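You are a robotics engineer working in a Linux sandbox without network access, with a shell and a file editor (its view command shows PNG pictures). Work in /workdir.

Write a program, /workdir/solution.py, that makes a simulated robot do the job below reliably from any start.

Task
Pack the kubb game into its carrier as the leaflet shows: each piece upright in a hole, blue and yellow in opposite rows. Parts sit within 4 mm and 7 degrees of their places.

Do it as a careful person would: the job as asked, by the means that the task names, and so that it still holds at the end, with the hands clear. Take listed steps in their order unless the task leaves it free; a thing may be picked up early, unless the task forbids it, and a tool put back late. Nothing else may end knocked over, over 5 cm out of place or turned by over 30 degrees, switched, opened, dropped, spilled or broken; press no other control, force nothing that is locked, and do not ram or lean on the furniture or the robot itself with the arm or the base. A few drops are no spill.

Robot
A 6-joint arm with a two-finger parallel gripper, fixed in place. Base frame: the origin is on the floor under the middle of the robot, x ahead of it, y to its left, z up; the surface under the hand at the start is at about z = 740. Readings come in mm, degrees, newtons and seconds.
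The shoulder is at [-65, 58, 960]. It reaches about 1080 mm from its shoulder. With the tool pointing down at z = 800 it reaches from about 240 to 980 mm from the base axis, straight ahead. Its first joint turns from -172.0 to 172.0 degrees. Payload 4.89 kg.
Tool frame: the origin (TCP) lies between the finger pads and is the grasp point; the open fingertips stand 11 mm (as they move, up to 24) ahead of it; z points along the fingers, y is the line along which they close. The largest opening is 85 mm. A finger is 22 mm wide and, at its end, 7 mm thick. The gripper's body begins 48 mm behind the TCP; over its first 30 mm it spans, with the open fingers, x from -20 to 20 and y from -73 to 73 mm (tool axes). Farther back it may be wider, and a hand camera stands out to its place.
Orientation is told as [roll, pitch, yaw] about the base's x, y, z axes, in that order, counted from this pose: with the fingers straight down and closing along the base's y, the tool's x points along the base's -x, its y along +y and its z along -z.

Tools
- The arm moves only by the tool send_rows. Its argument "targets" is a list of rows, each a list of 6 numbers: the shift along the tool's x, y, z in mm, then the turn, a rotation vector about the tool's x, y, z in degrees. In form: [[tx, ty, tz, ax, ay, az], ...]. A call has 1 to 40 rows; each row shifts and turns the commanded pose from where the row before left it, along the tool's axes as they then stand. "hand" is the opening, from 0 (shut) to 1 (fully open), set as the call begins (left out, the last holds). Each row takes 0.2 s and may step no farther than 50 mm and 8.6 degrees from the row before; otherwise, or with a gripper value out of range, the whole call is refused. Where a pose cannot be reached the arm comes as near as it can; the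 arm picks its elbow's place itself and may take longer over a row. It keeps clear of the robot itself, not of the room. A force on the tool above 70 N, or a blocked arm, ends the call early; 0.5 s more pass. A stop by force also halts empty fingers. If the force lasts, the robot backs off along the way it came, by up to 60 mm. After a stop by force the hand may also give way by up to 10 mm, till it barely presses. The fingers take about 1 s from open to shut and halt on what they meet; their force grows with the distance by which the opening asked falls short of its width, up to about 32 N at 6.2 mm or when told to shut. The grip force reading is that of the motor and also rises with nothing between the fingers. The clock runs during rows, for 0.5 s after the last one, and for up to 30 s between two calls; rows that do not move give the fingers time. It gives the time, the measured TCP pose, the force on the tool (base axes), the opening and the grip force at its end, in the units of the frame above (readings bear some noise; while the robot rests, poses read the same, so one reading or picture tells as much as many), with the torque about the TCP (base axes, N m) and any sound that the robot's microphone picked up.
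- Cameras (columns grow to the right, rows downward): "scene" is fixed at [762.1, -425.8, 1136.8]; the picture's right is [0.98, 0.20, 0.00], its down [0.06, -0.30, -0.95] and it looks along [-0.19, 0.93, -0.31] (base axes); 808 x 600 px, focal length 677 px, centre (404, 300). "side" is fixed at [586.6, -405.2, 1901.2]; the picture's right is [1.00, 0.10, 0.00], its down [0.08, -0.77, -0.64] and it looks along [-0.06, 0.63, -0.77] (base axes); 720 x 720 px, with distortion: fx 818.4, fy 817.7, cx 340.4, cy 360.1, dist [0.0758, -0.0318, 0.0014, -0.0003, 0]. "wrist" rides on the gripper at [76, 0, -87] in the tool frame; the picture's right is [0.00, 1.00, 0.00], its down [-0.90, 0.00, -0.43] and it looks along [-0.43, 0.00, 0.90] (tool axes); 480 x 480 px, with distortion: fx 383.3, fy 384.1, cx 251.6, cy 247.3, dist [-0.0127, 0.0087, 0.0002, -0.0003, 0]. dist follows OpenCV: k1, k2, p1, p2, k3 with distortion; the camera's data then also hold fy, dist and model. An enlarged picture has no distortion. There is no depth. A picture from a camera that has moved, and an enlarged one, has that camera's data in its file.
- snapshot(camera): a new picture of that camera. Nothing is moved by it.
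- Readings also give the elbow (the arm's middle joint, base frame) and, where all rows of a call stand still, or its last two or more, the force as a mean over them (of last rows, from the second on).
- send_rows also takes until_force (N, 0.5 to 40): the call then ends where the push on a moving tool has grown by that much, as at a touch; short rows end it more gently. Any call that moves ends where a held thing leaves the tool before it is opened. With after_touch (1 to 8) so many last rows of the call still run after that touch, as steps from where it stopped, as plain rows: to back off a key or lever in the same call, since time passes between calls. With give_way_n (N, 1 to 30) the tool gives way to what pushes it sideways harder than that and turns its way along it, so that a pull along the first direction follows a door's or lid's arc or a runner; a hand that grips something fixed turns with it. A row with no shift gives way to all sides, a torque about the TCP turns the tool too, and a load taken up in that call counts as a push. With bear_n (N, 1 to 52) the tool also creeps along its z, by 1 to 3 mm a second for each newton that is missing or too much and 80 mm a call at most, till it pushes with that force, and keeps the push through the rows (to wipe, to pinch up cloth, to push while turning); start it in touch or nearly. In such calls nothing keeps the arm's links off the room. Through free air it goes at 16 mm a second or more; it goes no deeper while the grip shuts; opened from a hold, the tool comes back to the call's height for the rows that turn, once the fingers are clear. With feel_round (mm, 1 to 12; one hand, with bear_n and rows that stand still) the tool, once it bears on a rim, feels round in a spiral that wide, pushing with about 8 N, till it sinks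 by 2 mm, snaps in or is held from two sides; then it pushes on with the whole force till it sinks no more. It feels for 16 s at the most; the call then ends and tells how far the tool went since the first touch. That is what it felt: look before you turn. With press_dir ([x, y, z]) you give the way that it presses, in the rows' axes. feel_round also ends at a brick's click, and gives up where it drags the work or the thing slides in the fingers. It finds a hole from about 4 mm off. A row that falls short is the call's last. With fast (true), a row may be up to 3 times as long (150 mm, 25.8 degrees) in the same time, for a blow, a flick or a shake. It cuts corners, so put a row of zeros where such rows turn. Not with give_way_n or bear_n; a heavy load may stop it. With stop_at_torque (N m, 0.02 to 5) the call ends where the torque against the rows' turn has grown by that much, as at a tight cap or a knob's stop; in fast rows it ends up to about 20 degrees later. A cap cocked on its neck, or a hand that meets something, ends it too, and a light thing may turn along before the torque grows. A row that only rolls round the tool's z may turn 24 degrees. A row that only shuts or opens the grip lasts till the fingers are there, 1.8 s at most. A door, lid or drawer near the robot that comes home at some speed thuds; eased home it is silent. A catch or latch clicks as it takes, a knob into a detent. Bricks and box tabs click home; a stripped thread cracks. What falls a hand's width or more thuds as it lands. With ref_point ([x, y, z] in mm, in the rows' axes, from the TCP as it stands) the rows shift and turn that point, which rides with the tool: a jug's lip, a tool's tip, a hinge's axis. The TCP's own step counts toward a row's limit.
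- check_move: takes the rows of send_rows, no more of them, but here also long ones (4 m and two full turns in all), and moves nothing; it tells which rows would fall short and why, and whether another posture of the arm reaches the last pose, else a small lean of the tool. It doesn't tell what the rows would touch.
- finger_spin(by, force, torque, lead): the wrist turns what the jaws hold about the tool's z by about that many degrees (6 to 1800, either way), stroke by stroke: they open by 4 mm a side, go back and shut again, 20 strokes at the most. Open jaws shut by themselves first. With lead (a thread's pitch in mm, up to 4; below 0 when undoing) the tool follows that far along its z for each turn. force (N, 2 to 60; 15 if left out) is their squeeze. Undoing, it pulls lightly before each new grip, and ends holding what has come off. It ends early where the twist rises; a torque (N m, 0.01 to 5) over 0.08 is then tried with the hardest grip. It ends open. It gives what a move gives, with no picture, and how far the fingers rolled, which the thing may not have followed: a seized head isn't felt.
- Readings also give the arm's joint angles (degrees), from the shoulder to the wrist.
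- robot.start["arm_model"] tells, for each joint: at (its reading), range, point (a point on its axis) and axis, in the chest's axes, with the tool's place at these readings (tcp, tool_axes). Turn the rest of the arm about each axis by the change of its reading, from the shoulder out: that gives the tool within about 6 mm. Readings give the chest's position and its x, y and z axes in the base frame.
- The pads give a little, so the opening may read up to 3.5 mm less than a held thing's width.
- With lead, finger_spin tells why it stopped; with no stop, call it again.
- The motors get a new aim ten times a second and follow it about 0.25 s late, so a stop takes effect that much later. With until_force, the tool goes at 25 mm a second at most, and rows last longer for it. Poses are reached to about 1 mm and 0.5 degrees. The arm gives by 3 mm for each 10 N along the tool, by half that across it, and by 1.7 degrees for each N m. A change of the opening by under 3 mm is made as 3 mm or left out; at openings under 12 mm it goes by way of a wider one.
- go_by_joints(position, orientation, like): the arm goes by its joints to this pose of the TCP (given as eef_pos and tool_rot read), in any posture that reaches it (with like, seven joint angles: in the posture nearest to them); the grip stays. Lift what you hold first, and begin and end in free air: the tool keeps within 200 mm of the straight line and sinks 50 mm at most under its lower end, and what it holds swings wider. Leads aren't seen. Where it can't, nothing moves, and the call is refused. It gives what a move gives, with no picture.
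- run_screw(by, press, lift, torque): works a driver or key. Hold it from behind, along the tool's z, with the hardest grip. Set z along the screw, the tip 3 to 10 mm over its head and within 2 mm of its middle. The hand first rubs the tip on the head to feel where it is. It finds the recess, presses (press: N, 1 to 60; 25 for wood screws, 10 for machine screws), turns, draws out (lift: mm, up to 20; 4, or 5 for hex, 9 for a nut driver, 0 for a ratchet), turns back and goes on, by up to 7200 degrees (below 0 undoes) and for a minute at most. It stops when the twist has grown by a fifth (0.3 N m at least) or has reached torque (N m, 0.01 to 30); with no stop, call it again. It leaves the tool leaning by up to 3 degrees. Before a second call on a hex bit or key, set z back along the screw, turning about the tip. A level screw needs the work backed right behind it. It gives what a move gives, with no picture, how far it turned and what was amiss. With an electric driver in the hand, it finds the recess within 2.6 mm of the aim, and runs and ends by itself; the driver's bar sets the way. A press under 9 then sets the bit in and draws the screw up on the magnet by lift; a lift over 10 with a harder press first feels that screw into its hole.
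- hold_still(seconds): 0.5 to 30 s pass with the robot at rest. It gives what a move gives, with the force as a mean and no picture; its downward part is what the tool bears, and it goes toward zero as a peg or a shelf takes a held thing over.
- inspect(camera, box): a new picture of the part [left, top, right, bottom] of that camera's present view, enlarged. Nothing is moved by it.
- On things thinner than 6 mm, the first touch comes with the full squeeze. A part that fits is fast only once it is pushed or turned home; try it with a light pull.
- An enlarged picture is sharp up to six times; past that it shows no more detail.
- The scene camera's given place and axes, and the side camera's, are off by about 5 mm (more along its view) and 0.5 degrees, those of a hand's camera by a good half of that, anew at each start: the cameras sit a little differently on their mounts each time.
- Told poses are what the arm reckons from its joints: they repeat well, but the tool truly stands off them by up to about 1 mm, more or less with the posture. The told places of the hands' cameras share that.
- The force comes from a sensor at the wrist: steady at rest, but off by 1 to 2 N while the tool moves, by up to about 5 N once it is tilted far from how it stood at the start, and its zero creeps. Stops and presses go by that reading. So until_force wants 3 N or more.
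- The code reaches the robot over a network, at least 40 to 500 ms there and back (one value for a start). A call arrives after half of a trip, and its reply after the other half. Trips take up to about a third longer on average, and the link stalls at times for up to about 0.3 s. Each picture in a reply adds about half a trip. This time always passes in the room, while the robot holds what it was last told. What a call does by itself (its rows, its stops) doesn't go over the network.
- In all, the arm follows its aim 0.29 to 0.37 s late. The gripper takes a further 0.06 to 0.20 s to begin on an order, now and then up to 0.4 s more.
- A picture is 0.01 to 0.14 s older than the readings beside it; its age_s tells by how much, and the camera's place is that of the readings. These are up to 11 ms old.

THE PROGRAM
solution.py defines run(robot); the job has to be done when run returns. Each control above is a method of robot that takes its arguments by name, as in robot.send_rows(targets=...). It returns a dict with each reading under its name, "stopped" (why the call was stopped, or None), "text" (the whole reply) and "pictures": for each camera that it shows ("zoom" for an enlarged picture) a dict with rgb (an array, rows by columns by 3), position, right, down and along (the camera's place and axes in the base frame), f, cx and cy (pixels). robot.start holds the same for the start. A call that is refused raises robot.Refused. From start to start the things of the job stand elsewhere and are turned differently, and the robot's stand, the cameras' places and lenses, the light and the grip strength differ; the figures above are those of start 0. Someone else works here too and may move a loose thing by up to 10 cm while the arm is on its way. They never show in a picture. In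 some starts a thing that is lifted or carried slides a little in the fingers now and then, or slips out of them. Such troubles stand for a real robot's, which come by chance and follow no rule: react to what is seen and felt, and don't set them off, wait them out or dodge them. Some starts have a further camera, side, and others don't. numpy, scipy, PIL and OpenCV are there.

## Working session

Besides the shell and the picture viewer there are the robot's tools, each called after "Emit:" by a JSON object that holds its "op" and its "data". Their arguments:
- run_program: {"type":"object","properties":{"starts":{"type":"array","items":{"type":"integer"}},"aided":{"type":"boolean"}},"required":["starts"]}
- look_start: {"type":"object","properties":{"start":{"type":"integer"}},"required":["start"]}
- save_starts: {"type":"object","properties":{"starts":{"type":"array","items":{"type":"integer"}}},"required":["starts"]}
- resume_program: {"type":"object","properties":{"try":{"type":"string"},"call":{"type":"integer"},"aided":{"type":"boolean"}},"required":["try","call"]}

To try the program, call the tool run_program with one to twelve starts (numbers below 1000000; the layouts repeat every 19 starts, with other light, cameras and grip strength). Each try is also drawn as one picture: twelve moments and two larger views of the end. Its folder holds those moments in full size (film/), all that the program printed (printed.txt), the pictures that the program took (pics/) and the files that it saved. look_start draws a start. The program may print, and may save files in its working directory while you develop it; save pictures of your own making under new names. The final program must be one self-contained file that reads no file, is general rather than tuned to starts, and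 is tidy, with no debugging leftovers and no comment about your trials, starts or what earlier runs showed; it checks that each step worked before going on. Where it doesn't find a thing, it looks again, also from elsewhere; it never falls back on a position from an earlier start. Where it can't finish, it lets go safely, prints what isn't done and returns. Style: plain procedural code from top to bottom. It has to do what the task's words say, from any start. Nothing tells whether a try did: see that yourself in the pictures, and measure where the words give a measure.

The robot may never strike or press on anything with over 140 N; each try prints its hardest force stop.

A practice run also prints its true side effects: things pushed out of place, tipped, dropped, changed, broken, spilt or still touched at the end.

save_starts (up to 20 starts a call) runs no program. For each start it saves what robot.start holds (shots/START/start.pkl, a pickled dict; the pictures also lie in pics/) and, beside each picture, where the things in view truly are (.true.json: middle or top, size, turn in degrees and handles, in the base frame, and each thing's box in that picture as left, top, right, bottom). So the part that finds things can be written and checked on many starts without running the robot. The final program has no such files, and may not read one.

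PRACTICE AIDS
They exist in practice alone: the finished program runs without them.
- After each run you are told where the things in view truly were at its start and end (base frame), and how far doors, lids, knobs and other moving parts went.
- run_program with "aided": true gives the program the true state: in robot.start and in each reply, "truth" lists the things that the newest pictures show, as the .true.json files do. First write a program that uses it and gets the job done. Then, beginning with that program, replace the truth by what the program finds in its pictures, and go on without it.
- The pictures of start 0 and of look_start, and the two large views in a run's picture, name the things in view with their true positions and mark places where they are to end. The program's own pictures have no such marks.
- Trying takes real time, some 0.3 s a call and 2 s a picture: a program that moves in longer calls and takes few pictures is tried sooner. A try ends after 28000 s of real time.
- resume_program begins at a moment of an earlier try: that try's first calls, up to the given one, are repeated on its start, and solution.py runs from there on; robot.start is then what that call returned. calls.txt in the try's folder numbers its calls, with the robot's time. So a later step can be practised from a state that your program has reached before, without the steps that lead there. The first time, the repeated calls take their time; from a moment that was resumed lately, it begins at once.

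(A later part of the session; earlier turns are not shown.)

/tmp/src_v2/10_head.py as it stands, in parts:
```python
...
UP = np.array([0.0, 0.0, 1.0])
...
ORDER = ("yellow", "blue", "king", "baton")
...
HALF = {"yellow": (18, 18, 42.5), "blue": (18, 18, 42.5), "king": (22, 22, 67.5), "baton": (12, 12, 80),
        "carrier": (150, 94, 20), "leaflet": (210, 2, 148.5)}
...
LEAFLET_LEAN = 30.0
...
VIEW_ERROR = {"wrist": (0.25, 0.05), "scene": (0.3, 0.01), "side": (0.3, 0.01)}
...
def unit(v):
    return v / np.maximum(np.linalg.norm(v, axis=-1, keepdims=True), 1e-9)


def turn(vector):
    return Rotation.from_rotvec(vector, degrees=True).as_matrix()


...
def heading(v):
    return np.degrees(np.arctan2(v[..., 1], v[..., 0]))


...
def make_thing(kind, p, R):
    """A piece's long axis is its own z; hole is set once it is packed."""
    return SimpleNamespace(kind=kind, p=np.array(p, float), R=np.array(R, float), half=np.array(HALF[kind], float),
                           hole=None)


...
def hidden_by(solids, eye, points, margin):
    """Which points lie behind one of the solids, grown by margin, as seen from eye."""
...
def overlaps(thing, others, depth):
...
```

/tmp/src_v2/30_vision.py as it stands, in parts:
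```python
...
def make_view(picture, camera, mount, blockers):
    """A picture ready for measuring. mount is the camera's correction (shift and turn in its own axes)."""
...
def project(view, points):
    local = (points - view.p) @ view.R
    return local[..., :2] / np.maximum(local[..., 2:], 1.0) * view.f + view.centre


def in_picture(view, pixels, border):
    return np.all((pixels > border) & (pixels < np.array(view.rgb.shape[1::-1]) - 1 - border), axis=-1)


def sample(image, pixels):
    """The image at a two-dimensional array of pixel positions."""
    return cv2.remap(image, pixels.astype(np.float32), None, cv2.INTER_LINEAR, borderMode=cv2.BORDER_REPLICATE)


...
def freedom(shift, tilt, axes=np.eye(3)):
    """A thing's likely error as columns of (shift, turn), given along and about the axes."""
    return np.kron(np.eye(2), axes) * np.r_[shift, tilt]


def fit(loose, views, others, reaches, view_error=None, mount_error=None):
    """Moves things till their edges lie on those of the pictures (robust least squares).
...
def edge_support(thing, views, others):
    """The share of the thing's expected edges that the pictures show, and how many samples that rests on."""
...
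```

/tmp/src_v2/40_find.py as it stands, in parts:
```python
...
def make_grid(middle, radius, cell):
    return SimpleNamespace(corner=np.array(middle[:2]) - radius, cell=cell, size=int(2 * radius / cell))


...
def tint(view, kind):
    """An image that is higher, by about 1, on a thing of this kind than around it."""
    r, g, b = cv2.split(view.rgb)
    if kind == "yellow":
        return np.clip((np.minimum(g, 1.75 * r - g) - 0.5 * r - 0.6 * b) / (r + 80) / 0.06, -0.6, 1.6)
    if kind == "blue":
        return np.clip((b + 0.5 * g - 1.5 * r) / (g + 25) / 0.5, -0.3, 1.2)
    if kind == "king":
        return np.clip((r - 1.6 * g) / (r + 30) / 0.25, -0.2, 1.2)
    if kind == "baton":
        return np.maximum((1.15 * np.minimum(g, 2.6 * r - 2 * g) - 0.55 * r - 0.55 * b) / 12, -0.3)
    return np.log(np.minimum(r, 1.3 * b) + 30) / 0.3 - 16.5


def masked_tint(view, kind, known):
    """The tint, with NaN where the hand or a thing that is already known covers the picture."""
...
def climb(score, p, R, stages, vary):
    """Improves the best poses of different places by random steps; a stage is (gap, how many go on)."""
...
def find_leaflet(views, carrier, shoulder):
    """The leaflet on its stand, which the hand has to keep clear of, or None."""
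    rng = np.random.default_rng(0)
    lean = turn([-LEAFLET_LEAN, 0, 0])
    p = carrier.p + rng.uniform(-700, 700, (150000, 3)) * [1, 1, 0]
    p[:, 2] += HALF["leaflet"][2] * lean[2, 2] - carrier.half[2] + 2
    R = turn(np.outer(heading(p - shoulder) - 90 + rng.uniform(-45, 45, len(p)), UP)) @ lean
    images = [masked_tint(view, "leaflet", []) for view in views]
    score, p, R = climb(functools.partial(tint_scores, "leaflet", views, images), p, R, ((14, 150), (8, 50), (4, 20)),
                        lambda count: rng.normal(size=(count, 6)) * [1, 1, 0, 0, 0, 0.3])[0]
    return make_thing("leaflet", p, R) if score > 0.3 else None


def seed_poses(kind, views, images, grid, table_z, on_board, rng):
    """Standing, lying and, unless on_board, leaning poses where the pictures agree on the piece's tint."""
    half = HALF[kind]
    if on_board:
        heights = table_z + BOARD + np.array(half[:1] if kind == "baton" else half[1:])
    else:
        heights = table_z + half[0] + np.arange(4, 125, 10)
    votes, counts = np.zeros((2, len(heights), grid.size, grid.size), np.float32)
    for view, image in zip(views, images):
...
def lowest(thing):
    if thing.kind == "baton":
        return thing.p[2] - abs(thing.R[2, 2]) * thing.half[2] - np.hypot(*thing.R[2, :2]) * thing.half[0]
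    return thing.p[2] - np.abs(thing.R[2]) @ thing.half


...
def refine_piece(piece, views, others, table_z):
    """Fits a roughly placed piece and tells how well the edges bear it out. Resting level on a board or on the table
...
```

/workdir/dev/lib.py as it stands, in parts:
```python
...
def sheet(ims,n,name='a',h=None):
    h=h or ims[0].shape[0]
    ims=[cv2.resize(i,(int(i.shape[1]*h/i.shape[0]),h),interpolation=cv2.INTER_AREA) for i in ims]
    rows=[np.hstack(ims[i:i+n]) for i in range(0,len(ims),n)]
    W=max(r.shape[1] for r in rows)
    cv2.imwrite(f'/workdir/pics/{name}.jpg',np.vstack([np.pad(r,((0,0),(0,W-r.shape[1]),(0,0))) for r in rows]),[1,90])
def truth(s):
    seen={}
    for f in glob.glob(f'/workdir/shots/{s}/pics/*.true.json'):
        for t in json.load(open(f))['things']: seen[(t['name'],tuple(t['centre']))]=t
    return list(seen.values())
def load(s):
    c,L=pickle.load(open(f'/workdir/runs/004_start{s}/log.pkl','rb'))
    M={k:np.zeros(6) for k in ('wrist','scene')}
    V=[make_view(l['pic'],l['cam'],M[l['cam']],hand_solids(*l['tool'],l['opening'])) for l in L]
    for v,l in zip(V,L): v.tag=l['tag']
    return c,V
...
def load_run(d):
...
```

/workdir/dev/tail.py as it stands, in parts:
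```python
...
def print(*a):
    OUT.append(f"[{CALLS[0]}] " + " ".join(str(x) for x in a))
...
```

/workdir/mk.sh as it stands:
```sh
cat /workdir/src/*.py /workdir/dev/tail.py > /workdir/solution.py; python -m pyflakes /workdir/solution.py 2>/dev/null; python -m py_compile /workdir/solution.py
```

```bash
cd /workdir && cat > dev/t14.py <<'EOF'
exec(open('/workdir/dev/lib.py').read())
rows=[]
for d in glob.glob('/workdir/shots/*'):
    s=int(d.split('/')[-1]); st=pickle.load(open(d+'/start.pkl','rb'))
    c=[t for t in truth(s) if 'carrier' in t['name']][0]
    yaw=[v for k,v in c.items() if 'turn' in k or 'yaw' in k][0]
    P=np.array(c['centre'])+np.array([[x,y,20] for x in range(-130,131,20) for y in (-33,33)])@turn(yaw*UP).T
    col=[np.median(sample(v.rgb,project(v,P)[None])[0],0) for v in [make_view(st['pictures'][k],k,np.zeros(6),[]) for k in ('scene','side')]]
    w=st['pictures']['wrist']['rgb'].astype(np.float32); noise=np.median(np.abs(w-cv2.GaussianBlur(w,(0,0),1.5)))
    rows.append((s,np.mean([k[2]/k[0] for k in col]),np.mean([k[1] for k in col]),noise,np.median(w[420:,:60])))
rows=np.array(rows)
for i,n in enumerate(('b/r','g','noise','finger'),1):
    o=rows[np.argsort(rows[:,i])]; print(n,' '.join(f'{r[0]:.0f}:{r[i]:.2f}' for r in o[:5]),'|',f'{np.median(o[:,i]):.2f}','|',' '.join(f'{r[0]:.0f}:{r[i]:.2f}' for r in o[-10:]))
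EOF
python dev/t14.py
```

```text
b/r 163:0.27 104:0.27 131:0.33 150:0.33 120:0.33 | 0.45 | 2:0.55 122:0.55 1:0.55 167:0.56 16:0.56 121:0.57 153:0.59 35:0.60 166:0.61 101:0.62
g 163:114.48 134:121.07 104:122.97 131:124.13 158:125.55 | 173.13 | 153:193.40 166:193.71 103:196.42 161:198.41 167:198.81 148:199.58 101:199.59 2:199.98 121:201.77 138:209.42
noise 117:0.67 119:0.71 142:0.71 116:0.72 114:0.73 | 1.06 | 159:1.74 10:1.74 4:1.74 125:1.77 134:1.78 126:1.86 124:1.86 149:1.89 6:1.90 178:1.99
finger 134:4.00 135:4.00 16:4.00 155:4.00 11:5.00 | 7.00 | 167:12.00 161:12.00 8:12.00 9:12.00 152:12.00 13:13.00 177:13.00 35:15.00 108:16.00 126:18.00
```

```bash
cd /workdir && sh mk.sh && cat >> solution.py <<'EOF'
def search(*a): raise RuntimeError
def pack_kind(*a): raise RuntimeError
_print = lambda *a: None
EOF
```

```text
(no output)
```

Emit:
{"op": "run_program", "data": {"starts": [101,166,153,121,138,126,108,134], "aided": true}}

```text
start 101: the program ran to its end; ended at 67 s after 31 calls; force stops 0; side effects: none; picture: runs/013_start101/film.png
truly, at the start (base frame, mm): kubb carrier middle [560.0, 541.0, 760.0], turned -121.0 degrees; kubb block middle [247.0, 643.0, 766.0], turned 109.0 degrees; kubb block middle [277.0, 819.0, 790.0], turned -63.0 degrees; kubb block middle [421.0, 728.0, 790.0], turned -55.0 degrees; kubb block middle [174.0, 743.0, 790.0], turned -57.0 degrees; kubb block middle [284.0, 690.0, 790.0], turned -92.0 degrees; kubb block middle [388.0, 778.0, 790.0], turned -7.0 degrees; kubb block middle [454.0, 795.0, 766.0], turned 109.0 degrees; kubb block middle [226.0, 781.0, 766.0], turned 109.0 degrees; kubb block middle [351.0, 719.0, 766.0], turned 109.0 degrees; kubb block middle [331.0, 919.0, 790.0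], turned -44.0 degrees; throwing baton middle [713.0, 164.0, 760.0], turned -137.0 degrees; throwing baton middle [751.0, 200.0, 760.0], turned -137.0 degrees; throwing baton middle [789.0, 235.0, 760.0], turned -137.0 degrees; throwing baton middle [827.0, 270.0, 760.0], turned -137.0 degrees; throwing baton middle [866.0, 305.0, 760.0], turned -137.0 degrees
truly, at the end (base frame, mm): kubb carrier middle [560.0, 541.0, 760.0], turned -121.0 degrees; kubb block middle [247.0, 643.0, 766.0], turned 109.0 degrees; kubb block middle [277.0, 819.0, 790.0], turned -63.0 degrees; kubb block middle [421.0, 728.0, 790.0], turned -55.0 degrees; kubb block middle [174.0, 743.0, 790.0], turned -57.0 degrees; kubb block middle [284.0, 690.0, 790.0], turned -92.0 degrees; kubb block middle [388.0, 778.0, 790.0], turned -7.0 degrees; kubb block middle [454.0, 795.0, 766.0], turned 109.0 degrees; kubb block middle [226.0, 781.0, 766.0], turned 109.0 degrees; kubb block middle [351.0, 719.0, 766.0], turned 109.0 degrees; kubb block middle [331.0, 919.0, 790.0], turned -44.0 degrees; throwing baton middle [713.0, 164.0, 760.0], turned -137.0 degrees; throwing baton middle [751.0, 200.0, 760.0], turned -137.0 degrees; throwing baton middle [789.0, 235.0, 760.0], turned -137.0 degrees; throwing baton middle [827.0, 270.0, 760.0], turned -137.0 degrees; throwing baton middle [866.0, 305.0, 760.0], turned -137.0 degrees

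start 166: the program ran to its end; ended at 69 s after 31 calls; force stops 0; side effects: none; picture: runs/013_start166/film.png
truly, at the start (base frame, mm): kubb carrier middle [597.0, 484.0, 760.0], turned -119.0 degrees; kubb block middle [312.0, 598.0, 766.0], turned -5.0 degrees; kubb block middle [317.0, 776.0, 790.0], turned -55.0 degrees; kubb block middle [439.0, 758.0, 790.0], turned 117.0 degrees; kubb block middle [173.0, 704.0, 790.0], turned 59.0 degrees; kubb block middle [397.0, 603.0, 790.0], turned 165.0 degrees; kubb block middle [363.0, 820.0, 790.0], turned -43.0 degrees; kubb block middle [495.0, 776.0, 766.0], turned -5.0 degrees; kubb block middle [271.0, 731.0, 766.0], turned -5.0 degrees; kubb block middle [404.0, 687.0, 766.0], turned -5.0 degrees; kubb block middle [415.0, 857.0, 790.0], turned -70.0 degrees; throwing baton middle [754.0, 163.0, 760.0], turned -133.0 degrees; throwing baton middle [790.0, 201.0, 760.0], turned -133.0 degrees; throwing baton middle [825.0, 239.0, 760.0], turned -133.0 degrees; throwing baton middle [861.0, 277.0, 760.0], turned -133.0 degrees; throwing baton middle [897.0, 314.0, 760.0], turned -133.0 degrees
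truly, at the end (base frame, mm): kubb carrier middle [597.0, 484.0, 760.0], turned -119.0 degrees; kubb block middle [312.0, 598.0, 766.0], turned -5.0 degrees; kubb block middle [317.0, 776.0, 790.0], turned -55.0 degrees; kubb block middle [439.0, 758.0, 790.0], turned 117.0 degrees; kubb block middle [173.0, 704.0, 790.0], turned 59.0 degrees; kubb block middle [397.0, 603.0, 790.0], turned 165.0 degrees; kubb block middle [363.0, 820.0, 790.0], turned -43.0 degrees; kubb block middle [495.0, 776.0, 766.0], turned -5.0 degrees; kubb block middle [271.0, 731.0, 766.0], turned -5.0 degrees; kubb block middle [404.0, 687.0, 766.0], turned -5.0 degrees; kubb block middle [415.0, 857.0, 790.0], turned -70.0 degrees; throwing baton middle [754.0, 163.0, 760.0], turned -133.0 degrees; throwing baton middle [790.0, 201.0, 760.0], turned -133.0 degrees; throwing baton middle [825.0, 239.0, 760.0], turned -133.0 degrees; throwing baton middle [861.0, 277.0, 760.0], turned -133.0 degrees; throwing baton middle [897.0, 314.0, 760.0], turned -133.0 degrees

start 153: the program ran to its end; ended at 70 s after 31 calls; force stops 0; side effects: none; picture: runs/013_start153/film.png
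truly, at the start (base frame, mm): kubb carrier middle [543.0, 465.0, 760.0], turned -122.0 degrees; kubb block middle [290.0, 552.0, 766.0], turned -80.0 degrees; kubb block middle [265.0, 791.0, 790.0], turned 143.0 degrees; kubb block middle [454.0, 661.0, 790.0], turned -101.0 degrees; kubb block middle [159.0, 651.0, 790.0], turned 151.0 degrees; kubb block middle [344.0, 583.0, 790.0], turned -175.0 degrees; kubb block middle [320.0, 779.0, 790.0], turned -37.0 degrees; kubb block middle [456.0, 747.0, 766.0], turned -80.0 degrees; kubb block middle [237.0, 681.0, 766.0], turned -80.0 degrees; kubb block middle [373.0, 650.0, 766.0], turned -80.0 degrees; kubb block middle [361.0, 828.0, 790.0], turned -25.0 degrees; throwing baton middle [747.0, 120.0, 760.0], turned -140.0 degrees; throwing baton middle [787.0, 154.0, 760.0], turned -140.0 degrees; throwing baton middle [827.0, 187.0, 760.0], turned -140.0 degrees; throwing baton middle [867.0, 221.0, 760.0], turned -140.0 degrees; throwing baton middle [906.0, 254.0, 760.0], turned -140.0 degrees
truly, at the end (base frame, mm): kubb carrier middle [543.0, 465.0, 760.0], turned -122.0 degrees; kubb block middle [290.0, 552.0, 766.0], turned -80.0 degrees; kubb block middle [265.0, 791.0, 790.0], turned 143.0 degrees; kubb block middle [454.0, 661.0, 790.0], turned -101.0 degrees; kubb block middle [159.0, 651.0, 790.0], turned 151.0 degrees; kubb block middle [344.0, 583.0, 790.0], turned -175.0 degrees; kubb block middle [320.0, 779.0, 790.0], turned -37.0 degrees; kubb block middle [456.0, 747.0, 766.0], turned -80.0 degrees; kubb block middle [237.0, 681.0, 766.0], turned -80.0 degrees; kubb block middle [373.0, 650.0, 766.0], turned -80.0 degrees; kubb block middle [361.0, 828.0, 790.0], turned -25.0 degrees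; throwing baton middle [747.0, 120.0, 760.0], turned -140.0 degrees; throwing baton middle [787.0, 154.0, 760.0], turned -140.0 degrees; throwing baton middle [827.0, 187.0, 760.0], turned -140.0 degrees; throwing baton middle [867.0, 221.0, 760.0], turned -140.0 degrees; throwing baton middle [906.0, 254.0, 760.0], turned -140.0 degrees

start 121: the program ran to its end; ended at 76 s after 31 calls; force stops 0; side effects: none; picture: runs/013_start121/film.png
truly, at the start (base frame, mm): kubb carrier middle [488.0, 488.0, 760.0], turned -45.0 degrees; kubb block middle [201.0, 552.0, 766.0], turned 149.0 degrees; kubb block middle [199.0, 780.0, 790.0], turned -148.0 degrees; kubb block middle [336.0, 676.0, 790.0], turned -34.0 degrees; kubb block middle [137.0, 610.0, 790.0], turned 32.0 degrees; kubb block middle [291.0, 565.0, 790.0], turned -174.0 degrees; kubb block middle [288.0, 747.0, 790.0], turned 39.0 degrees; kubb block middle [382.0, 734.0, 766.0], turned 149.0 degrees; kubb block middle [159.0, 685.0, 766.0], turned 149.0 degrees; kubb block middle [292.0, 643.0, 766.0], turned 149.0 degrees; kubb block middle [256.0, 849.0, 790.0], turned -118.0 degrees; throwing baton middle [633.0, 125.0, 760.0], turned -138.0 degrees; throwing baton middle [671.0, 160.0, 760.0], turned -138.0 degrees; throwing baton middle [710.0, 195.0, 760.0], turned -138.0 degrees; throwing baton middle [749.0, 229.0, 760.0], turned -138.0 degrees; throwing baton middle [787.0, 264.0, 760.0], turned -138.0 degrees
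truly, at the end (base frame, mm): kubb carrier middle [488.0, 488.0, 760.0], turned -45.0 degrees; kubb block middle [201.0, 552.0, 766.0], turned 149.0 degrees; kubb block middle [199.0, 780.0, 790.0], turned -148.0 degrees; kubb block middle [336.0, 676.0, 790.0], turned -34.0 degrees; kubb block middle [137.0, 610.0, 790.0], turned 32.0 degrees; kubb block middle [291.0, 565.0, 790.0], turned -174.0 degrees; kubb block middle [288.0, 747.0, 790.0], turned 39.0 degrees; kubb block middle [382.0, 734.0, 766.0], turned 149.0 degrees; kubb block middle [159.0, 685.0, 766.0], turned 149.0 degrees; kubb block middle [292.0, 643.0, 766.0], turned 149.0 degrees; kubb block middle [256.0, 849.0, 790.0], turned -118.0 degrees; throwing baton middle [633.0, 125.0, 760.0], turned -138.0 degrees; throwing baton middle [671.0, 160.0, 760.0], turned -138.0 degrees; throwing baton middle [710.0, 195.0, 760.0], turned -138.0 degrees; throwing baton middle [749.0, 229.0, 760.0], turned -138.0 degrees; throwing baton middle [787.0, 264.0, 760.0], turned -138.0 degrees

start 138: the program ran to its end; ended at 70 s after 31 calls; force stops 0; side effects: none; picture: runs/013_start138/film.png
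truly, at the start (base frame, mm): kubb carrier middle [512.0, 605.0, 760.0], turned -141.0 degrees; kubb block middle [211.0, 698.0, 766.0], turned 68.0 degrees; kubb block middle [201.0, 905.0, 790.0], turned -143.0 degrees; kubb block middle [137.0, 767.0, 790.0], turned -62.0 degrees; kubb block middle [294.0, 713.0, 790.0], turned 24.0 degrees; kubb block middle [319.0, 862.0, 790.0], turned 48.0 degrees; kubb block middle [242.0, 742.0, 790.0], turned 27.0 degrees; kubb block middle [407.0, 863.0, 766.0], turned 68.0 degrees; kubb block middle [180.0, 834.0, 766.0], turned 68.0 degrees; kubb block middle [309.0, 780.0, 766.0], turned 68.0 degrees; kubb block middle [281.0, 942.0, 790.0], turned -154.0 degrees; throwing baton middle [637.0, 289.0, 760.0], turned -136.0 degrees; throwing baton middle [674.0, 325.0, 760.0], turned -136.0 degrees; throwing baton middle [712.0, 361.0, 760.0], turned -136.0 degrees; throwing baton middle [749.0, 397.0, 760.0], turned -136.0 degrees; throwing baton middle [787.0, 433.0, 760.0], turned -136.0 degrees
truly, at the end (base frame, mm): kubb carrier middle [512.0, 605.0, 760.0], turned -141.0 degrees; kubb block middle [211.0, 698.0, 766.0], turned 68.0 degrees; kubb block middle [201.0, 905.0, 790.0], turned -143.0 degrees; kubb block middle [137.0, 767.0, 790.0], turned -62.0 degrees; kubb block middle [294.0, 713.0, 790.0], turned 24.0 degrees; kubb block middle [319.0, 862.0, 790.0], turned 48.0 degrees; kubb block middle [242.0, 742.0, 790.0], turned 27.0 degrees; kubb block middle [407.0, 863.0, 766.0], turned 68.0 degrees; kubb block middle [180.0, 834.0, 766.0], turned 68.0 degrees; kubb block middle [309.0, 780.0, 766.0], turned 68.0 degrees; kubb block middle [281.0, 942.0, 790.0], turned -154.0 degrees; throwing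 baton middle [637.0, 289.0, 760.0], turned -136.0 degrees; throwing baton middle [674.0, 325.0, 760.0], turned -136.0 degrees; throwing baton middle [712.0, 361.0, 760.0], turned -136.0 degrees; throwing baton middle [749.0, 397.0, 760.0], turned -136.0 degrees; throwing baton middle [787.0, 433.0, 760.0], turned -136.0 degrees

start 126: the program ran to its end; ended at 72 s after 31 calls; force stops 0; side effects: none; picture: runs/013_start126/film.png
truly, at the start (base frame, mm): kubb carrier middle [424.0, 579.0, 760.0], turned -47.0 degrees; kubb block middle [114.0, 663.0, 766.0], turned 144.0 degrees; kubb block middle [132.0, 840.0, 790.0], turned -59.0 degrees; kubb block middle [248.0, 815.0, 790.0], turned 130.0 degrees; kubb block middle [37.0, 721.0, 790.0], turned -102.0 degrees; kubb block middle [151.0, 741.0, 790.0], turned -140.0 degrees; kubb block middle [212.0, 855.0, 790.0], turned 127.0 degrees; kubb block middle [310.0, 827.0, 766.0], turned 144.0 degrees; kubb block middle [83.0, 799.0, 766.0], turned 144.0 degrees; kubb block middle [212.0, 745.0, 766.0], turned 144.0 degrees; kubb block middle [258.0, 899.0, 790.0], turned 136.0 degrees; throwing baton middle [592.0, 189.0, 760.0], turned -129.0 degrees; throwing baton middle [625.0, 229.0, 760.0], turned -129.0 degrees; throwing baton middle [657.0, 269.0, 760.0], turned -129.0 degrees; throwing baton middle [690.0, 310.0, 760.0], turned -129.0 degrees; throwing baton middle [723.0, 350.0, 760.0], turned -129.0 degrees
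truly, at the end (base frame, mm): kubb carrier middle [424.0, 579.0, 760.0], turned -47.0 degrees; kubb block middle [114.0, 663.0, 766.0], turned 144.0 degrees; kubb block middle [132.0, 840.0, 790.0], turned -59.0 degrees; kubb block middle [248.0, 815.0, 790.0], turned 130.0 degrees; kubb block middle [37.0, 721.0, 790.0], turned -102.0 degrees; kubb block middle [151.0, 741.0, 790.0], turned -140.0 degrees; kubb block middle [212.0, 855.0, 790.0], turned 127.0 degrees; kubb block middle [310.0, 827.0, 766.0], turned 144.0 degrees; kubb block middle [83.0, 799.0, 766.0], turned 144.0 degrees; kubb block middle [212.0, 745.0, 766.0], turned 144.0 degrees; kubb block middle [258.0, 899.0, 790.0], turned 136.0 degrees; throwing baton middle [592.0, 189.0, 760.0], turned -129.0 degrees; throwing baton middle [625.0, 229.0, 760.0], turned -129.0 degrees; throwing baton middle [657.0, 269.0, 760.0], turned -129.0 degrees; throwing baton middle [690.0, 310.0, 760.0], turned -129.0 degrees; throwing baton middle [723.0, 350.0, 760.0], turned -129.0 degrees

start 108: the program ran to its end; ended at 72 s after 31 calls; force stops 0; side effects: none; picture: runs/013_start108/film.png
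truly, at the start (base frame, mm): kubb carrier middle [514.0, 643.0, 760.0], turned -51.0 degrees; kubb block middle [181.0, 719.0, 766.0], turned 73.0 degrees; kubb block middle [261.0, 717.0, 790.0], turned -38.0 degrees; kubb block middle [214.0, 886.0, 790.0], turned -56.0 degrees; kubb block middle [113.0, 805.0, 790.0], turned -98.0 degrees; kubb block middle [206.0, 786.0, 790.0], turned 5.0 degrees; kubb block middle [354.0, 745.0, 780.0], turned 35.0 degrees; kubb block middle [372.0, 889.0, 766.0], turned 73.0 degrees; kubb block middle [146.0, 854.0, 766.0], turned 73.0 degrees; kubb block middle [276.0, 804.0, 766.0], turned 73.0 degrees; kubb block middle [225.0, 972.0, 790.0], turned 116.0 degrees; throwing baton middle [639.0, 257.0, 760.0], turned -137.0 degrees; throwing baton middle [677.0, 292.0, 760.0], turned -137.0 degrees; throwing baton middle [715.0, 328.0, 760.0], turned -137.0 degrees; throwing baton middle [753.0, 363.0, 760.0], turned -137.0 degrees; throwing baton middle [791.0, 399.0, 760.0], turned -137.0 degrees
truly, at the end (base frame, mm): kubb carrier middle [514.0, 643.0, 760.0], turned -51.0 degrees; kubb block middle [181.0, 719.0, 766.0], turned 73.0 degrees; kubb block middle [261.0, 717.0, 790.0], turned -38.0 degrees; kubb block middle [214.0, 886.0, 790.0], turned -56.0 degrees; kubb block middle [113.0, 805.0, 790.0], turned -98.0 degrees; kubb block middle [206.0, 786.0, 790.0], turned 5.0 degrees; kubb block middle [354.0, 745.0, 780.0], turned 35.0 degrees; kubb block middle [372.0, 889.0, 766.0], turned 73.0 degrees; kubb block middle [146.0, 854.0, 766.0], turned 73.0 degrees; kubb block middle [276.0, 804.0, 766.0], turned 73.0 degrees; kubb block middle [225.0, 972.0, 790.0], turned 116.0 degrees; throwing baton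 middle [639.0, 257.0, 760.0], turned -137.0 degrees; throwing baton middle [677.0, 292.0, 760.0], turned -137.0 degrees; throwing baton middle [715.0, 328.0, 760.0], turned -137.0 degrees; throwing baton middle [753.0, 363.0, 760.0], turned -137.0 degrees; throwing baton middle [791.0, 399.0, 760.0], turned -137.0 degrees

start 134: the program ran to its end; ended at 85 s after 31 calls; force stops 0; side effects: none; picture: runs/013_start134/film.png
truly, at the start (base frame, mm): kubb carrier middle [543.0, 465.0, 760.0], turned -122.0 degrees; kubb block middle [290.0, 552.0, 766.0], turned -80.0 degrees; kubb block middle [265.0, 791.0, 790.0], turned 143.0 degrees; kubb block middle [454.0, 661.0, 790.0], turned -101.0 degrees; kubb block middle [159.0, 651.0, 790.0], turned 151.0 degrees; kubb block middle [344.0, 583.0, 790.0], turned -175.0 degrees; kubb block middle [319.0, 779.0, 790.0], turned -37.0 degrees; kubb block middle [455.0, 748.0, 766.0], turned -80.0 degrees; kubb block middle [237.0, 681.0, 766.0], turned -80.0 degrees; kubb block middle [373.0, 650.0, 766.0], turned -80.0 degrees; kubb block middle [361.0, 828.0, 790.0], turned -25.0 degrees; throwing baton middle [747.0, 120.0, 760.0], turned -140.0 degrees; throwing baton middle [787.0, 154.0, 760.0], turned -140.0 degrees; throwing baton middle [827.0, 187.0, 760.0], turned -140.0 degrees; throwing baton middle [866.0, 221.0, 760.0], turned -140.0 degrees; throwing baton middle [906.0, 254.0, 760.0], turned -140.0 degrees
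truly, at the end (base frame, mm): kubb carrier middle [543.0, 465.0, 760.0], turned -122.0 degrees; kubb block middle [290.0, 552.0, 766.0], turned -80.0 degrees; kubb block middle [265.0, 791.0, 790.0], turned 143.0 degrees; kubb block middle [454.0, 661.0, 790.0], turned -101.0 degrees; kubb block middle [159.0, 651.0, 790.0], turned 151.0 degrees; kubb block middle [344.0, 583.0, 790.0], turned -175.0 degrees; kubb block middle [319.0, 779.0, 790.0], turned -37.0 degrees; kubb block middle [455.0, 748.0, 766.0], turned -80.0 degrees; kubb block middle [237.0, 681.0, 766.0], turned -80.0 degrees; kubb block middle [373.0, 650.0, 766.0], turned -80.0 degrees; kubb block middle [361.0, 828.0, 790.0], turned -25.0 degrees; throwing baton middle [747.0, 120.0, 760.0], turned -140.0 degrees; throwing baton middle [787.0, 154.0, 760.0], turned -140.0 degrees; throwing baton middle [827.0, 187.0, 760.0], turned -140.0 degrees; throwing baton middle [866.0, 221.0, 760.0], turned -140.0 degrees; throwing baton middle [906.0, 254.0, 760.0], turned -140.0 degrees
```

```bash
cd /workdir && sh mk.sh; cat >> dev/lib.py <<'EOF'
def true_points(run):
    T=truth(int(run.split('start')[1])%19)
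    B=np.array([t['centre'] for t in T if 'block' in t['name']]); S=np.array(sorted(t['centre'] for t in T if 'baton' in t['name']))
    return B,np.vstack([S,S[-1]+(S[-1]-S[0])/4])
def judge(run,pieces):
    B,S=true_points(run); bad=[]; e=0
    for p in pieces:
        if p.kind=='king':
            if p.R[2,2]<.99 or abs(p.p[2]-815.5)>3: bad.append(f'king{p.p[2]:.0f},{p.R[2,2]:.1f}')
            continue
        d=np.linalg.norm((S if p.kind=='baton' else B)-p.p,axis=1).min()
        if d>4: bad.append(f'{p.kind[:2]}{d:.0f}')
        else: e=max(e,d)
    return f'n={len(pieces)} err={e:.1f} '+' '.join(bad)
def survey_data(run):
    N,view=load_run(run)
    tag,call,d,_,_,M=N[0]; job=SimpleNamespace(**d)
    VI=pickle.load(open(f'/workdir/runs/{run}/notes.pkl','rb'))[1]
    return job,[view(c,M) for c in sorted(VI) if 0<c<=call]
RUNS=[r.split('/')[-1] for r in sorted(glob.glob('/workdir/runs/00[78]_start*')+glob.glob('/workdir/runs/013_start*'))]+['005_start0']
EOF
python - <<'EOF'
exec(open('/workdir/dev/lib.py').read())
ims=[]
for run in RUNS:
    job,V=survey_data(run)
    print(run,judge(run,job.pieces),job.leaflet and np.linalg.norm((job.leaflet.p-job.carrier.p)[:2]).round())
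    if run[:3]=='013':
        B,S=true_points(run)
        for P in (B,S):
            v=min([v for v in V if v.camera=='wrist'],key=lambda v:np.linalg.norm(project(v,P.mean(0))-v.centre))
            c=project(v,P.mean(0)); ims.append(cv2.getRectSubPix(v.rgb[...,::-1].astype('uint8'),(440,440),tuple(c)))
print([(v.camera[:2],v.rgb.shape[1]) for v in V])
sheet(ims,6,h=240)
EOF
```

```text
007_start1 n=17 err=1.6 king807,1.0 310.0
007_start2 n=17 err=0.9 ba9 ba9 265.0
007_start4 n=17 err=1.3  255.0
008_start25 n=17 err=2.0  300.0
008_start27 n=17 err=2.6 ba10 ba23 312.0
008_start28 n=17 err=1.4  298.0
008_start34 n=17 err=1.7  296.0
008_start35 n=17 err=0.7 king816,-1.0 ye208 ba45 ba354 ba793 902.0
008_start37 n=17 err=1.6  305.0
013_start101 n=17 err=1.6 ba409 ba608 ba687 787.0
013_start108 n=17 err=1.7 ye326 255.0
013_start121 n=17 err=1.9  297.0
013_start126 n=17 err=1.1 ba9 532.0
013_start134 n=17 err=1.4 king808,1.0 305.0
013_start138 n=17 err=1.1 ba8 301.0
013_start153 n=17 err=1.3 king807,1.0 308.0
013_start166 n=17 err=2.0 king816,-1.0 ba306 ba5 ba51 622.0
005_start0 n=17 err=1.4  292.0
[('sc', 808), ('wr', 480), ('wr', 480), ('wr', 480), ('wr', 480), ('wr', 480), ('wr', 480), ('wr', 480), ('wr', 480), ('wr', 480), ('sc', 808), ('wr', 480), ('wr', 480), ('wr', 480), ('sc', 808), ('sc', 808), ('si', 720), ('si', 720)]
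```

View /workdir/pics/a.jpg

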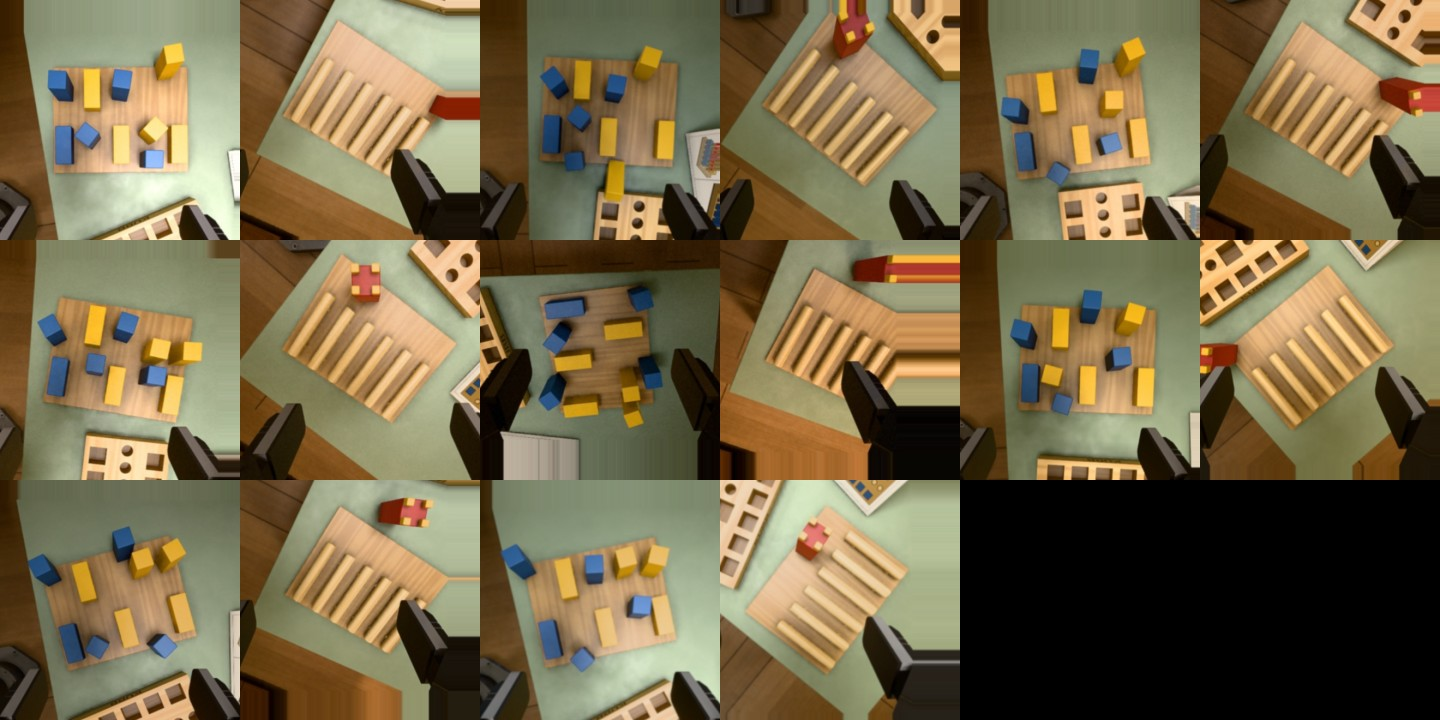

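```bash
cd /workdir && python - <<'EOF'
exec(open('/workdir/dev/lib.py').read())
ims=[]
def g(a,lo,hi): return cv2.cvtColor(np.clip((a-lo)/(hi-lo)*255,0,255).astype('uint8'),cv2.COLOR_GRAY2BGR)
for run in ('008_start35','013_start101','013_start166','008_start27'):
    job,V=survey_data(run)
    v=V[4]
    r,gg,b=cv2.split(cv2.GaussianBlur(v.rgb,(0,0),.8))
    ims+=[v.rgb[...,::-1].astype('uint8'),g((gg-b)/np.maximum(r-b,5),.35,.85),g(tint(v,'baton'),0,4),g((r-b)/(r+10),0,.8)]
sheet([i[:400] for i in ims],4,h=280)
EOF
```

```text
(no output)
```

View /workdir/pics/a.jpg

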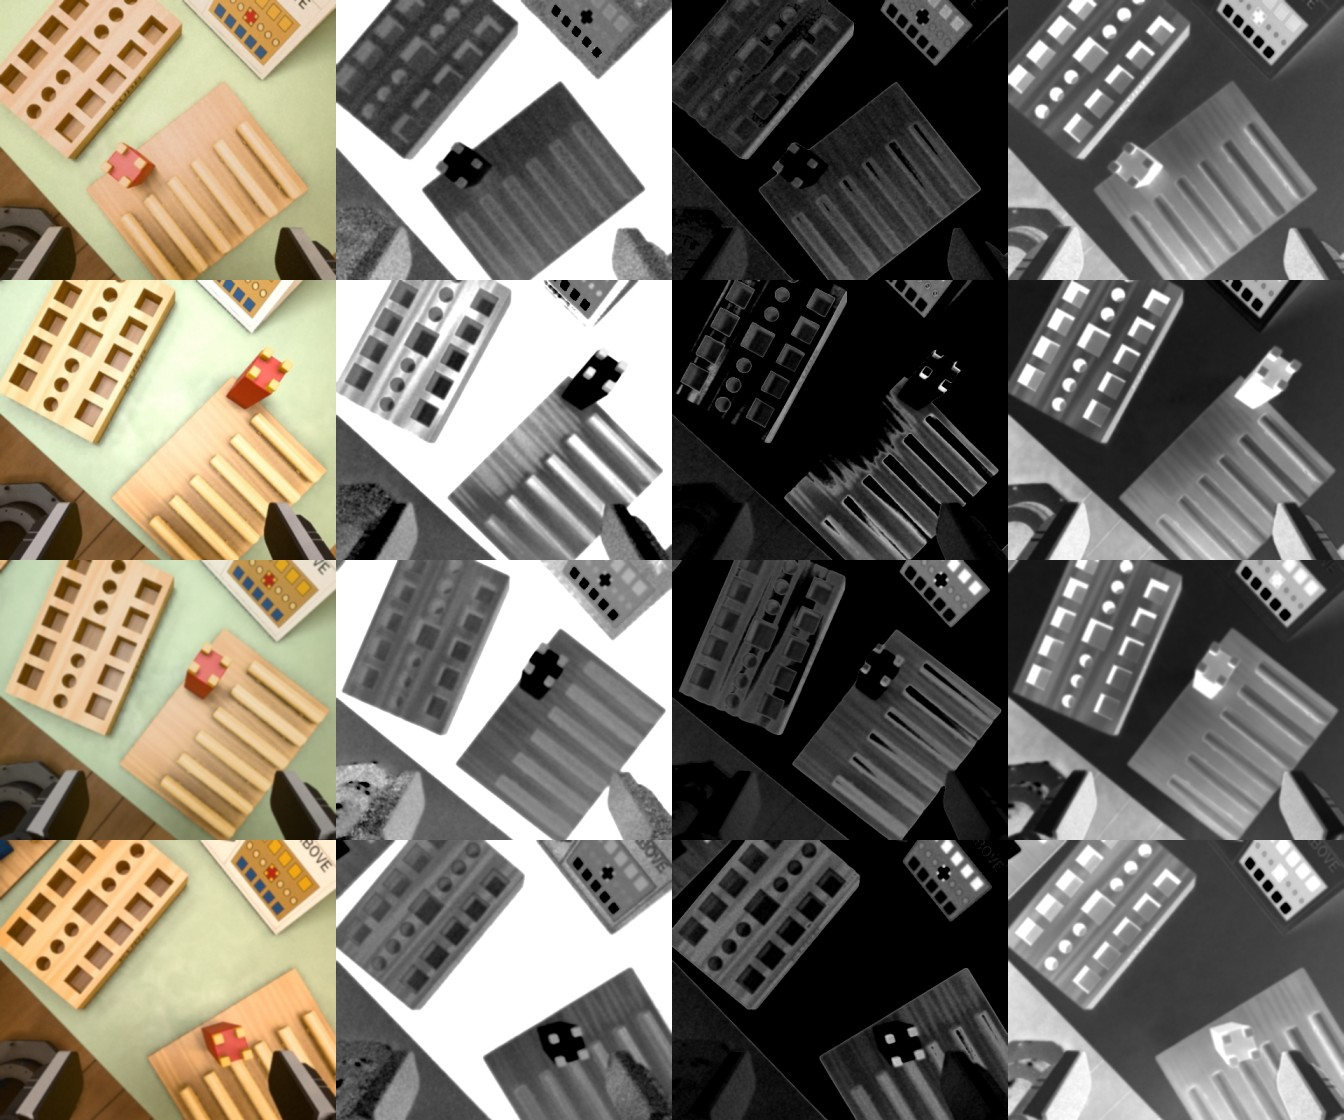

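```bash
cd /workdir && cat > dev/t15.py <<'EOF'
exec(open('/workdir/dev/lib.py').read())
old=tint
def tint(view,kind):
    r,g,b=cv2.split(view.rgb)
    hue=(g-b)/np.maximum(r-b,20)
    green=np.clip((g-r+0.25*(r-b)-4)/(0.15*np.abs(r-b)+6),0,1)*np.clip((250-r)/10,0,1)
    if kind=='leaflet':
        return np.clip(np.log(np.minimum(r, 1.3 * b) + 30) / 0.3 - 14.5,-1,9)*(1-green)
    return old(view,kind)
def find_leaflet(views, carrier, shoulder):
    rng = np.random.default_rng(0)
    lean = turn([-LEAFLET_LEAN, 0, 0])
    p = carrier.p + rng.uniform(-600, 600, (150000, 3)) * [1, 1, 0]
    p[:, 2] += HALF["leaflet"][2] * lean[2, 2] - carrier.half[2] + 2
    R = turn(np.outer(heading(p - shoulder) - 90 + rng.uniform(-45, 45, len(p)), UP)) @ lean
    images = [masked_tint(view, "leaflet", []) for view in views]
    return climb(functools.partial(tint_scores, "leaflet", views, images), p, R, ((14, 300), (8, 150), (4, 80)),
                        lambda count: rng.normal(size=(count, 6)) * [1, 1, 0, 0, 0, 0.3])
ims=[]
for run in RUNS[int(sys.argv[1])::2]:
    job,V=survey_data(run); V=V[1:11]
    F=find_leaflet(V,job.carrier,job.arm.shoulder); out=[]; seen=[]
    for sc,p,R in F:
        if any(np.linalg.norm(p-q)<60 for q in seen) or len(seen)==2: continue
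        seen.append(p); t=make_thing('leaflet',p,R); fit([(t,freedom((8,8,2),(.2,.2,3)))],V,[],(8,5,3,2),VIEW_ERROR)
        out.append(f"{sc:.2f} d={np.linalg.norm((p-job.carrier.p)[:2]):.0f} sup={edge_support(t,V,[])[0]:.2f}")
    pickle.dump(make_thing('leaflet',*F[0][1:]),open(f'/workdir/runs/{run}/leaflet.pkl','wb'))
    print(run,' | '.join(out),flush=True)
    if run in('008_start35','013_start101','013_start126','013_start166'):
        for v in V[2],V[9]: ims+=[v.rgb[...,::-1].astype('uint8'),cv2.cvtColor(np.clip(tint(v,'leaflet')*50+50,0,255).astype('uint8'),cv2.COLOR_GRAY2BGR)]
if ims and sys.argv[1]=='1': sheet(ims,4,h=200)
EOF
export OMP_NUM_THREADS=1; python dev/t15.py 0 & python dev/t15.py 1; wait
```

```text
007_start1 0.68 d=310 sup=0.83 | 0.43 d=300 sup=0.47
007_start2 0.77 d=266 sup=0.84 | 0.44 d=285 sup=0.50
008_start25 0.77 d=305 sup=0.86 | 0.50 d=348 sup=0.59
007_start4 0.69 d=256 sup=0.81 | 0.41 d=289 sup=0.52
008_start28 0.78 d=302 sup=0.83 | 0.49 d=317 sup=0.46
008_start27 0.71 d=313 sup=0.77 | 0.44 d=335 sup=0.37
008_start35 0.70 d=276 sup=0.74 | 0.42 d=305 sup=0.49
008_start34 0.78 d=302 sup=0.84 | 0.49 d=299 sup=0.45
013_start101 0.76 d=303 sup=0.86 | 0.48 d=345 sup=0.60
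008_start37 0.68 d=305 sup=0.85 | 0.40 d=346 sup=0.54
013_start108 0.70 d=257 sup=0.87 | 0.42 d=276 sup=0.39
013_start121 0.48 d=297 sup=0.86 | 0.40 d=446 sup=0.58
013_start126 0.77 d=277 sup=0.88 | 0.43 d=255 sup=0.52
013_start134 0.64 d=308 sup=0.79 | 0.41 d=362 sup=0.32
013_start138 0.72 d=295 sup=0.86 | 0.41 d=319 sup=0.43
013_start153 0.74 d=307 sup=0.95 | 0.47 d=299 sup=0.48
013_start166 0.67 d=323 sup=0.84 | 0.44 d=531 sup=0.49
005_start0 0.66 d=294 sup=0.82 | 0.45 d=302 sup=0.49
```

```bash
cd /workdir && python - <<'EOF'
def sub(f,a,b):
    s=open(f).read(); assert s.count(a)==1,(f,a); open(f,'w').write(s.replace(a,b))
sub('src/40_find.py','''    return np.log(np.minimum(r, 1.3 * b) + 30) / 0.3 - 16.5
''','''    green = np.clip((g - r + 0.25 * (r - b) - 4) / (0.15 * np.abs(r - b) + 6), 0, 1) * np.clip((250 - r) / 10, 0, 1)
    return np.maximum(np.log(np.minimum(r, 1.3 * b) + 30) / 0.3 - 14.5, -1) * (1 - green)
''')
s=open('src/40_find.py').read()
a=s.index('    score, p, R = climb(functools.partial(tint_scores, "leaflet"'); b=s.index('def seed_poses')
s=s[:a]+'''    best = (0.3, None)
    for score, *pose in climb(functools.partial(tint_scores, "leaflet", views, images), p, R,
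                              ((14, 300), (8, 100), (4, 12)), lambda n: rng.normal(size=(n, 6)) * [1, 1, 0, 0, 0, 0.3]):
        leaflet = make_thing("leaflet", *pose)
        fit([(leaflet, freedom((8, 8, 2), (0.2, 0.2, 3)))], views, [], (8, 5, 3, 2), VIEW_ERROR)
        best = max(best, (score * edge_support(leaflet, views, [])[0], leaflet), key=lambda pair: pair[0])
    return best[1]


'''+s[b:]
s=s.replace('rng.uniform(-700, 700, (150000, 3))','rng.uniform(-550, 550, (150000, 3))').replace('best = (0.3, None)','best = (0.2, None)')
open('src/40_find.py','w').write(s)
EOF
cat > dev/t16.py <<'EOF'
# colours inside / just outside true pieces
exec(open('/workdir/dev/lib.py').read())
for run in ('008_start35','013_start101','013_start166','008_start27','013_start108','013_start126','013_start134','007_start2'):
    job,V=survey_data(run); B,S=true_points(run); out=[]
    for name,P in (('bat',S+8*UP),('brd',(S[1:]+S[:-1])/2-12*UP),('yel',B[6:9]+18*UP),('tab',np.array([S[0]+(S[0]-S[1])*1.2-20*UP,S[5]+(S[1]-S[0])*1.2-20*UP]))):
        for cam in('wrist','scene'):
            C=np.vstack([sample(v.rgb,project(v,P)[None])[0][in_picture(v,project(v,P),5)&~hidden_by(v.blockers,v.p,P,2)] for v in V if v.camera==cam])
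            r,g,b=np.median(C,0); out.append(f"{name if cam=='wrist' else ''} {r:.0f},{g:.0f},{b:.0f} h{np.median((C[:,1]-C[:,2])/np.maximum(C[:,0]-C[:,2],9)):.2f}")
    print(run[9:],*out)
EOF
python dev/t16.py
```

```text
35 bat 239,206,171 h0.52  254,224,182 h0.60 brd 222,168,110 h0.51  251,215,164 h0.59 yel 227,190,147 h0.55  253,216,159 h0.62 tab 199,202,158 h1.05  214,222,170 h1.17
101 bat 243,208,162 h0.56  242,205,158 h0.56 brd 197,154,111 h0.51  204,161,108 h0.55 yel 254,212,119 h0.72  243,194,117 h0.62 tab 140,96,48 h0.54  136,29,9 h0.15
166 bat 239,209,162 h0.60  230,196,155 h0.56 brd 199,159,111 h0.54  224,184,130 h0.58 yel 237,199,130 h0.65  225,174,84 h0.60 tab 170,182,147 h1.50  194,181,141 h0.89
27 bat 255,208,149 h0.58  247,200,144 h0.54 brd 204,150,97 h0.49  180,128,74 h0.51 yel 254,191,80 h0.65  245,192,111 h0.60 tab 175,171,129 h0.89  175,174,131 h0.95
108 bat 226,186,127 h0.60  222,181,125 h0.57 brd 142,111,77 h0.53  192,150,97 h0.57 yel 197,153,30 h0.73  217,161,27 h0.71 tab 145,154,121 h1.34  159,141,97 h0.87
126 bat 243,198,133 h0.58  246,201,150 h0.53 brd 160,118,71 h0.52  198,149,92 h0.55 yel 248,190,87 h0.69  245,183,79 h0.63 tab 163,169,132 h1.16  195,169,122 h0.76
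134 bat 249,195,129 h0.55  207,162,102 h0.56 brd 179,127,78 h0.50  140,101,47 h0.58 yel 211,159,25 h0.71  165,123,17 h0.72 tab 148,144,102 h0.91  163,139,92 h0.77
2 bat 209,170,105 h0.61  221,179,115 h0.60 brd 127,95,52 h0.57  129,92,46 h0.55 yel 223,171,39 h0.72  231,176,58 h0.67 tab 116,103,66 h0.90  92,94,60 h1.09
```

```bash
cd /workdir && cat > dev/t17.py <<'EOF'
# collect true and ghost candidates with all survey views
exec(open('/workdir/dev/lib.py').read())
exec(open('/workdir/dev/x.py').read())
for run in RUNS[int(sys.argv[1])::2]:
    t0=time.time()
    job,V=survey_data(run); B,S=true_points(run)
    job.leaflet=pickle.load(open(f'/workdir/runs/{run}/leaflet.pkl','rb'))
    V=[v for v in V if v.camera=='wrist']+[V[-3],V[-1]]
    T=[p for p in job.pieces if p.kind=='king' or (p.kind!='baton' and np.linalg.norm(B-p.p,axis=1).min()<4)]
    for k in T:
        if k.kind=='king' and k.R[2,2]<0: k.R=k.R@turn([180,0,0])
    for b in B:
        if min(np.linalg.norm(t.p-b) for t in T)>4:
            if b[2]<770: T.append(make_thing('yellow',b,[t for t in T if t.p[2]<770][0].R))
            else: T.append([t for t in pickle.load(open('/workdir/dev/world13.pkl','rb')) if t and np.linalg.norm(t.p-b)<5][0])
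    a=unit(S[5]-S[0]); T+=[make_thing('baton',s,np.c_[UP,a,np.cross(UP,a)]) for s in S]
    known=[job.carrier,job.leaflet]+T
    for t in T: fit([(t,freedom((1,1,.1),(.05,.05,1)))],V,known,(2,1.5),VIEW_ERROR)
    G=[]; rng=np.random.default_rng(1)
    for kind,on_board in itertools.product(ORDER,(True,False)):
        def vary(count):
            steps = rng.normal(size=(count, 6)) * np.repeat([0.6, 45 / HALF[kind][2]], 3)
            steps[::1 if on_board else 2, 2:5] = 0
            return steps
        images=[masked_tint(v,kind,known) for v in V]
        p,R=seed_poses(kind,V,images,make_grid(job.carrier.p,750,5),job.table_z,on_board,rng); n=0
        for sc,*pose in climb(functools.partial(tint_scores,kind,V,images),p,R,((7,200),(4.5,100),(3,60)),vary):
            pc=make_thing(kind,*pose)
            if overlaps(pc,known,8): continue
            n+=1
            if n>(8 if kind=='baton' else 3): break
            refine_piece(pc,V,known,job.table_z)
            if lowest(pc)>job.table_z-4 and not overlaps(pc,known,4): G.append(pc)
    pickle.dump((known,G),open(f'/workdir/runs/{run}/cands.pkl','wb'))
    print(len(G),round(time.time()-t0),end='; ',flush=True)
EOF
cat > dev/x.py <<'EOF'
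old_tint=tint
def tint(view,kind):
    r,g,b=cv2.split(view.rgb)
    hue=(g-b)/np.maximum(r-b,20)
    green=np.clip((g-r+0.25*(r-b)-4)/(0.15*np.abs(r-b)+6),0,1)*np.clip((250-r)/10,0,1)
    if kind=='baton':
        return np.maximum((np.clip(hue,.4,.7)-.5)/.09+np.log((g+10)/120)/.3,-.5)*(1-green)*np.clip((r-b)/(r+1)/.2,0,1)
    return old_tint(view,kind)
EOF
export OMP_NUM_THREADS=1; python dev/t17.py 0 & python dev/t17.py 1; wait
```

```text
34 20; 32 25; 32 24; 27 23; 28 17; 32 22; 31 23; 32 16; 31 17; 24 22; 28 22; 32 20; 31 15; 29 22; 30 19; 26 19; 29 17; 32 21; 
```

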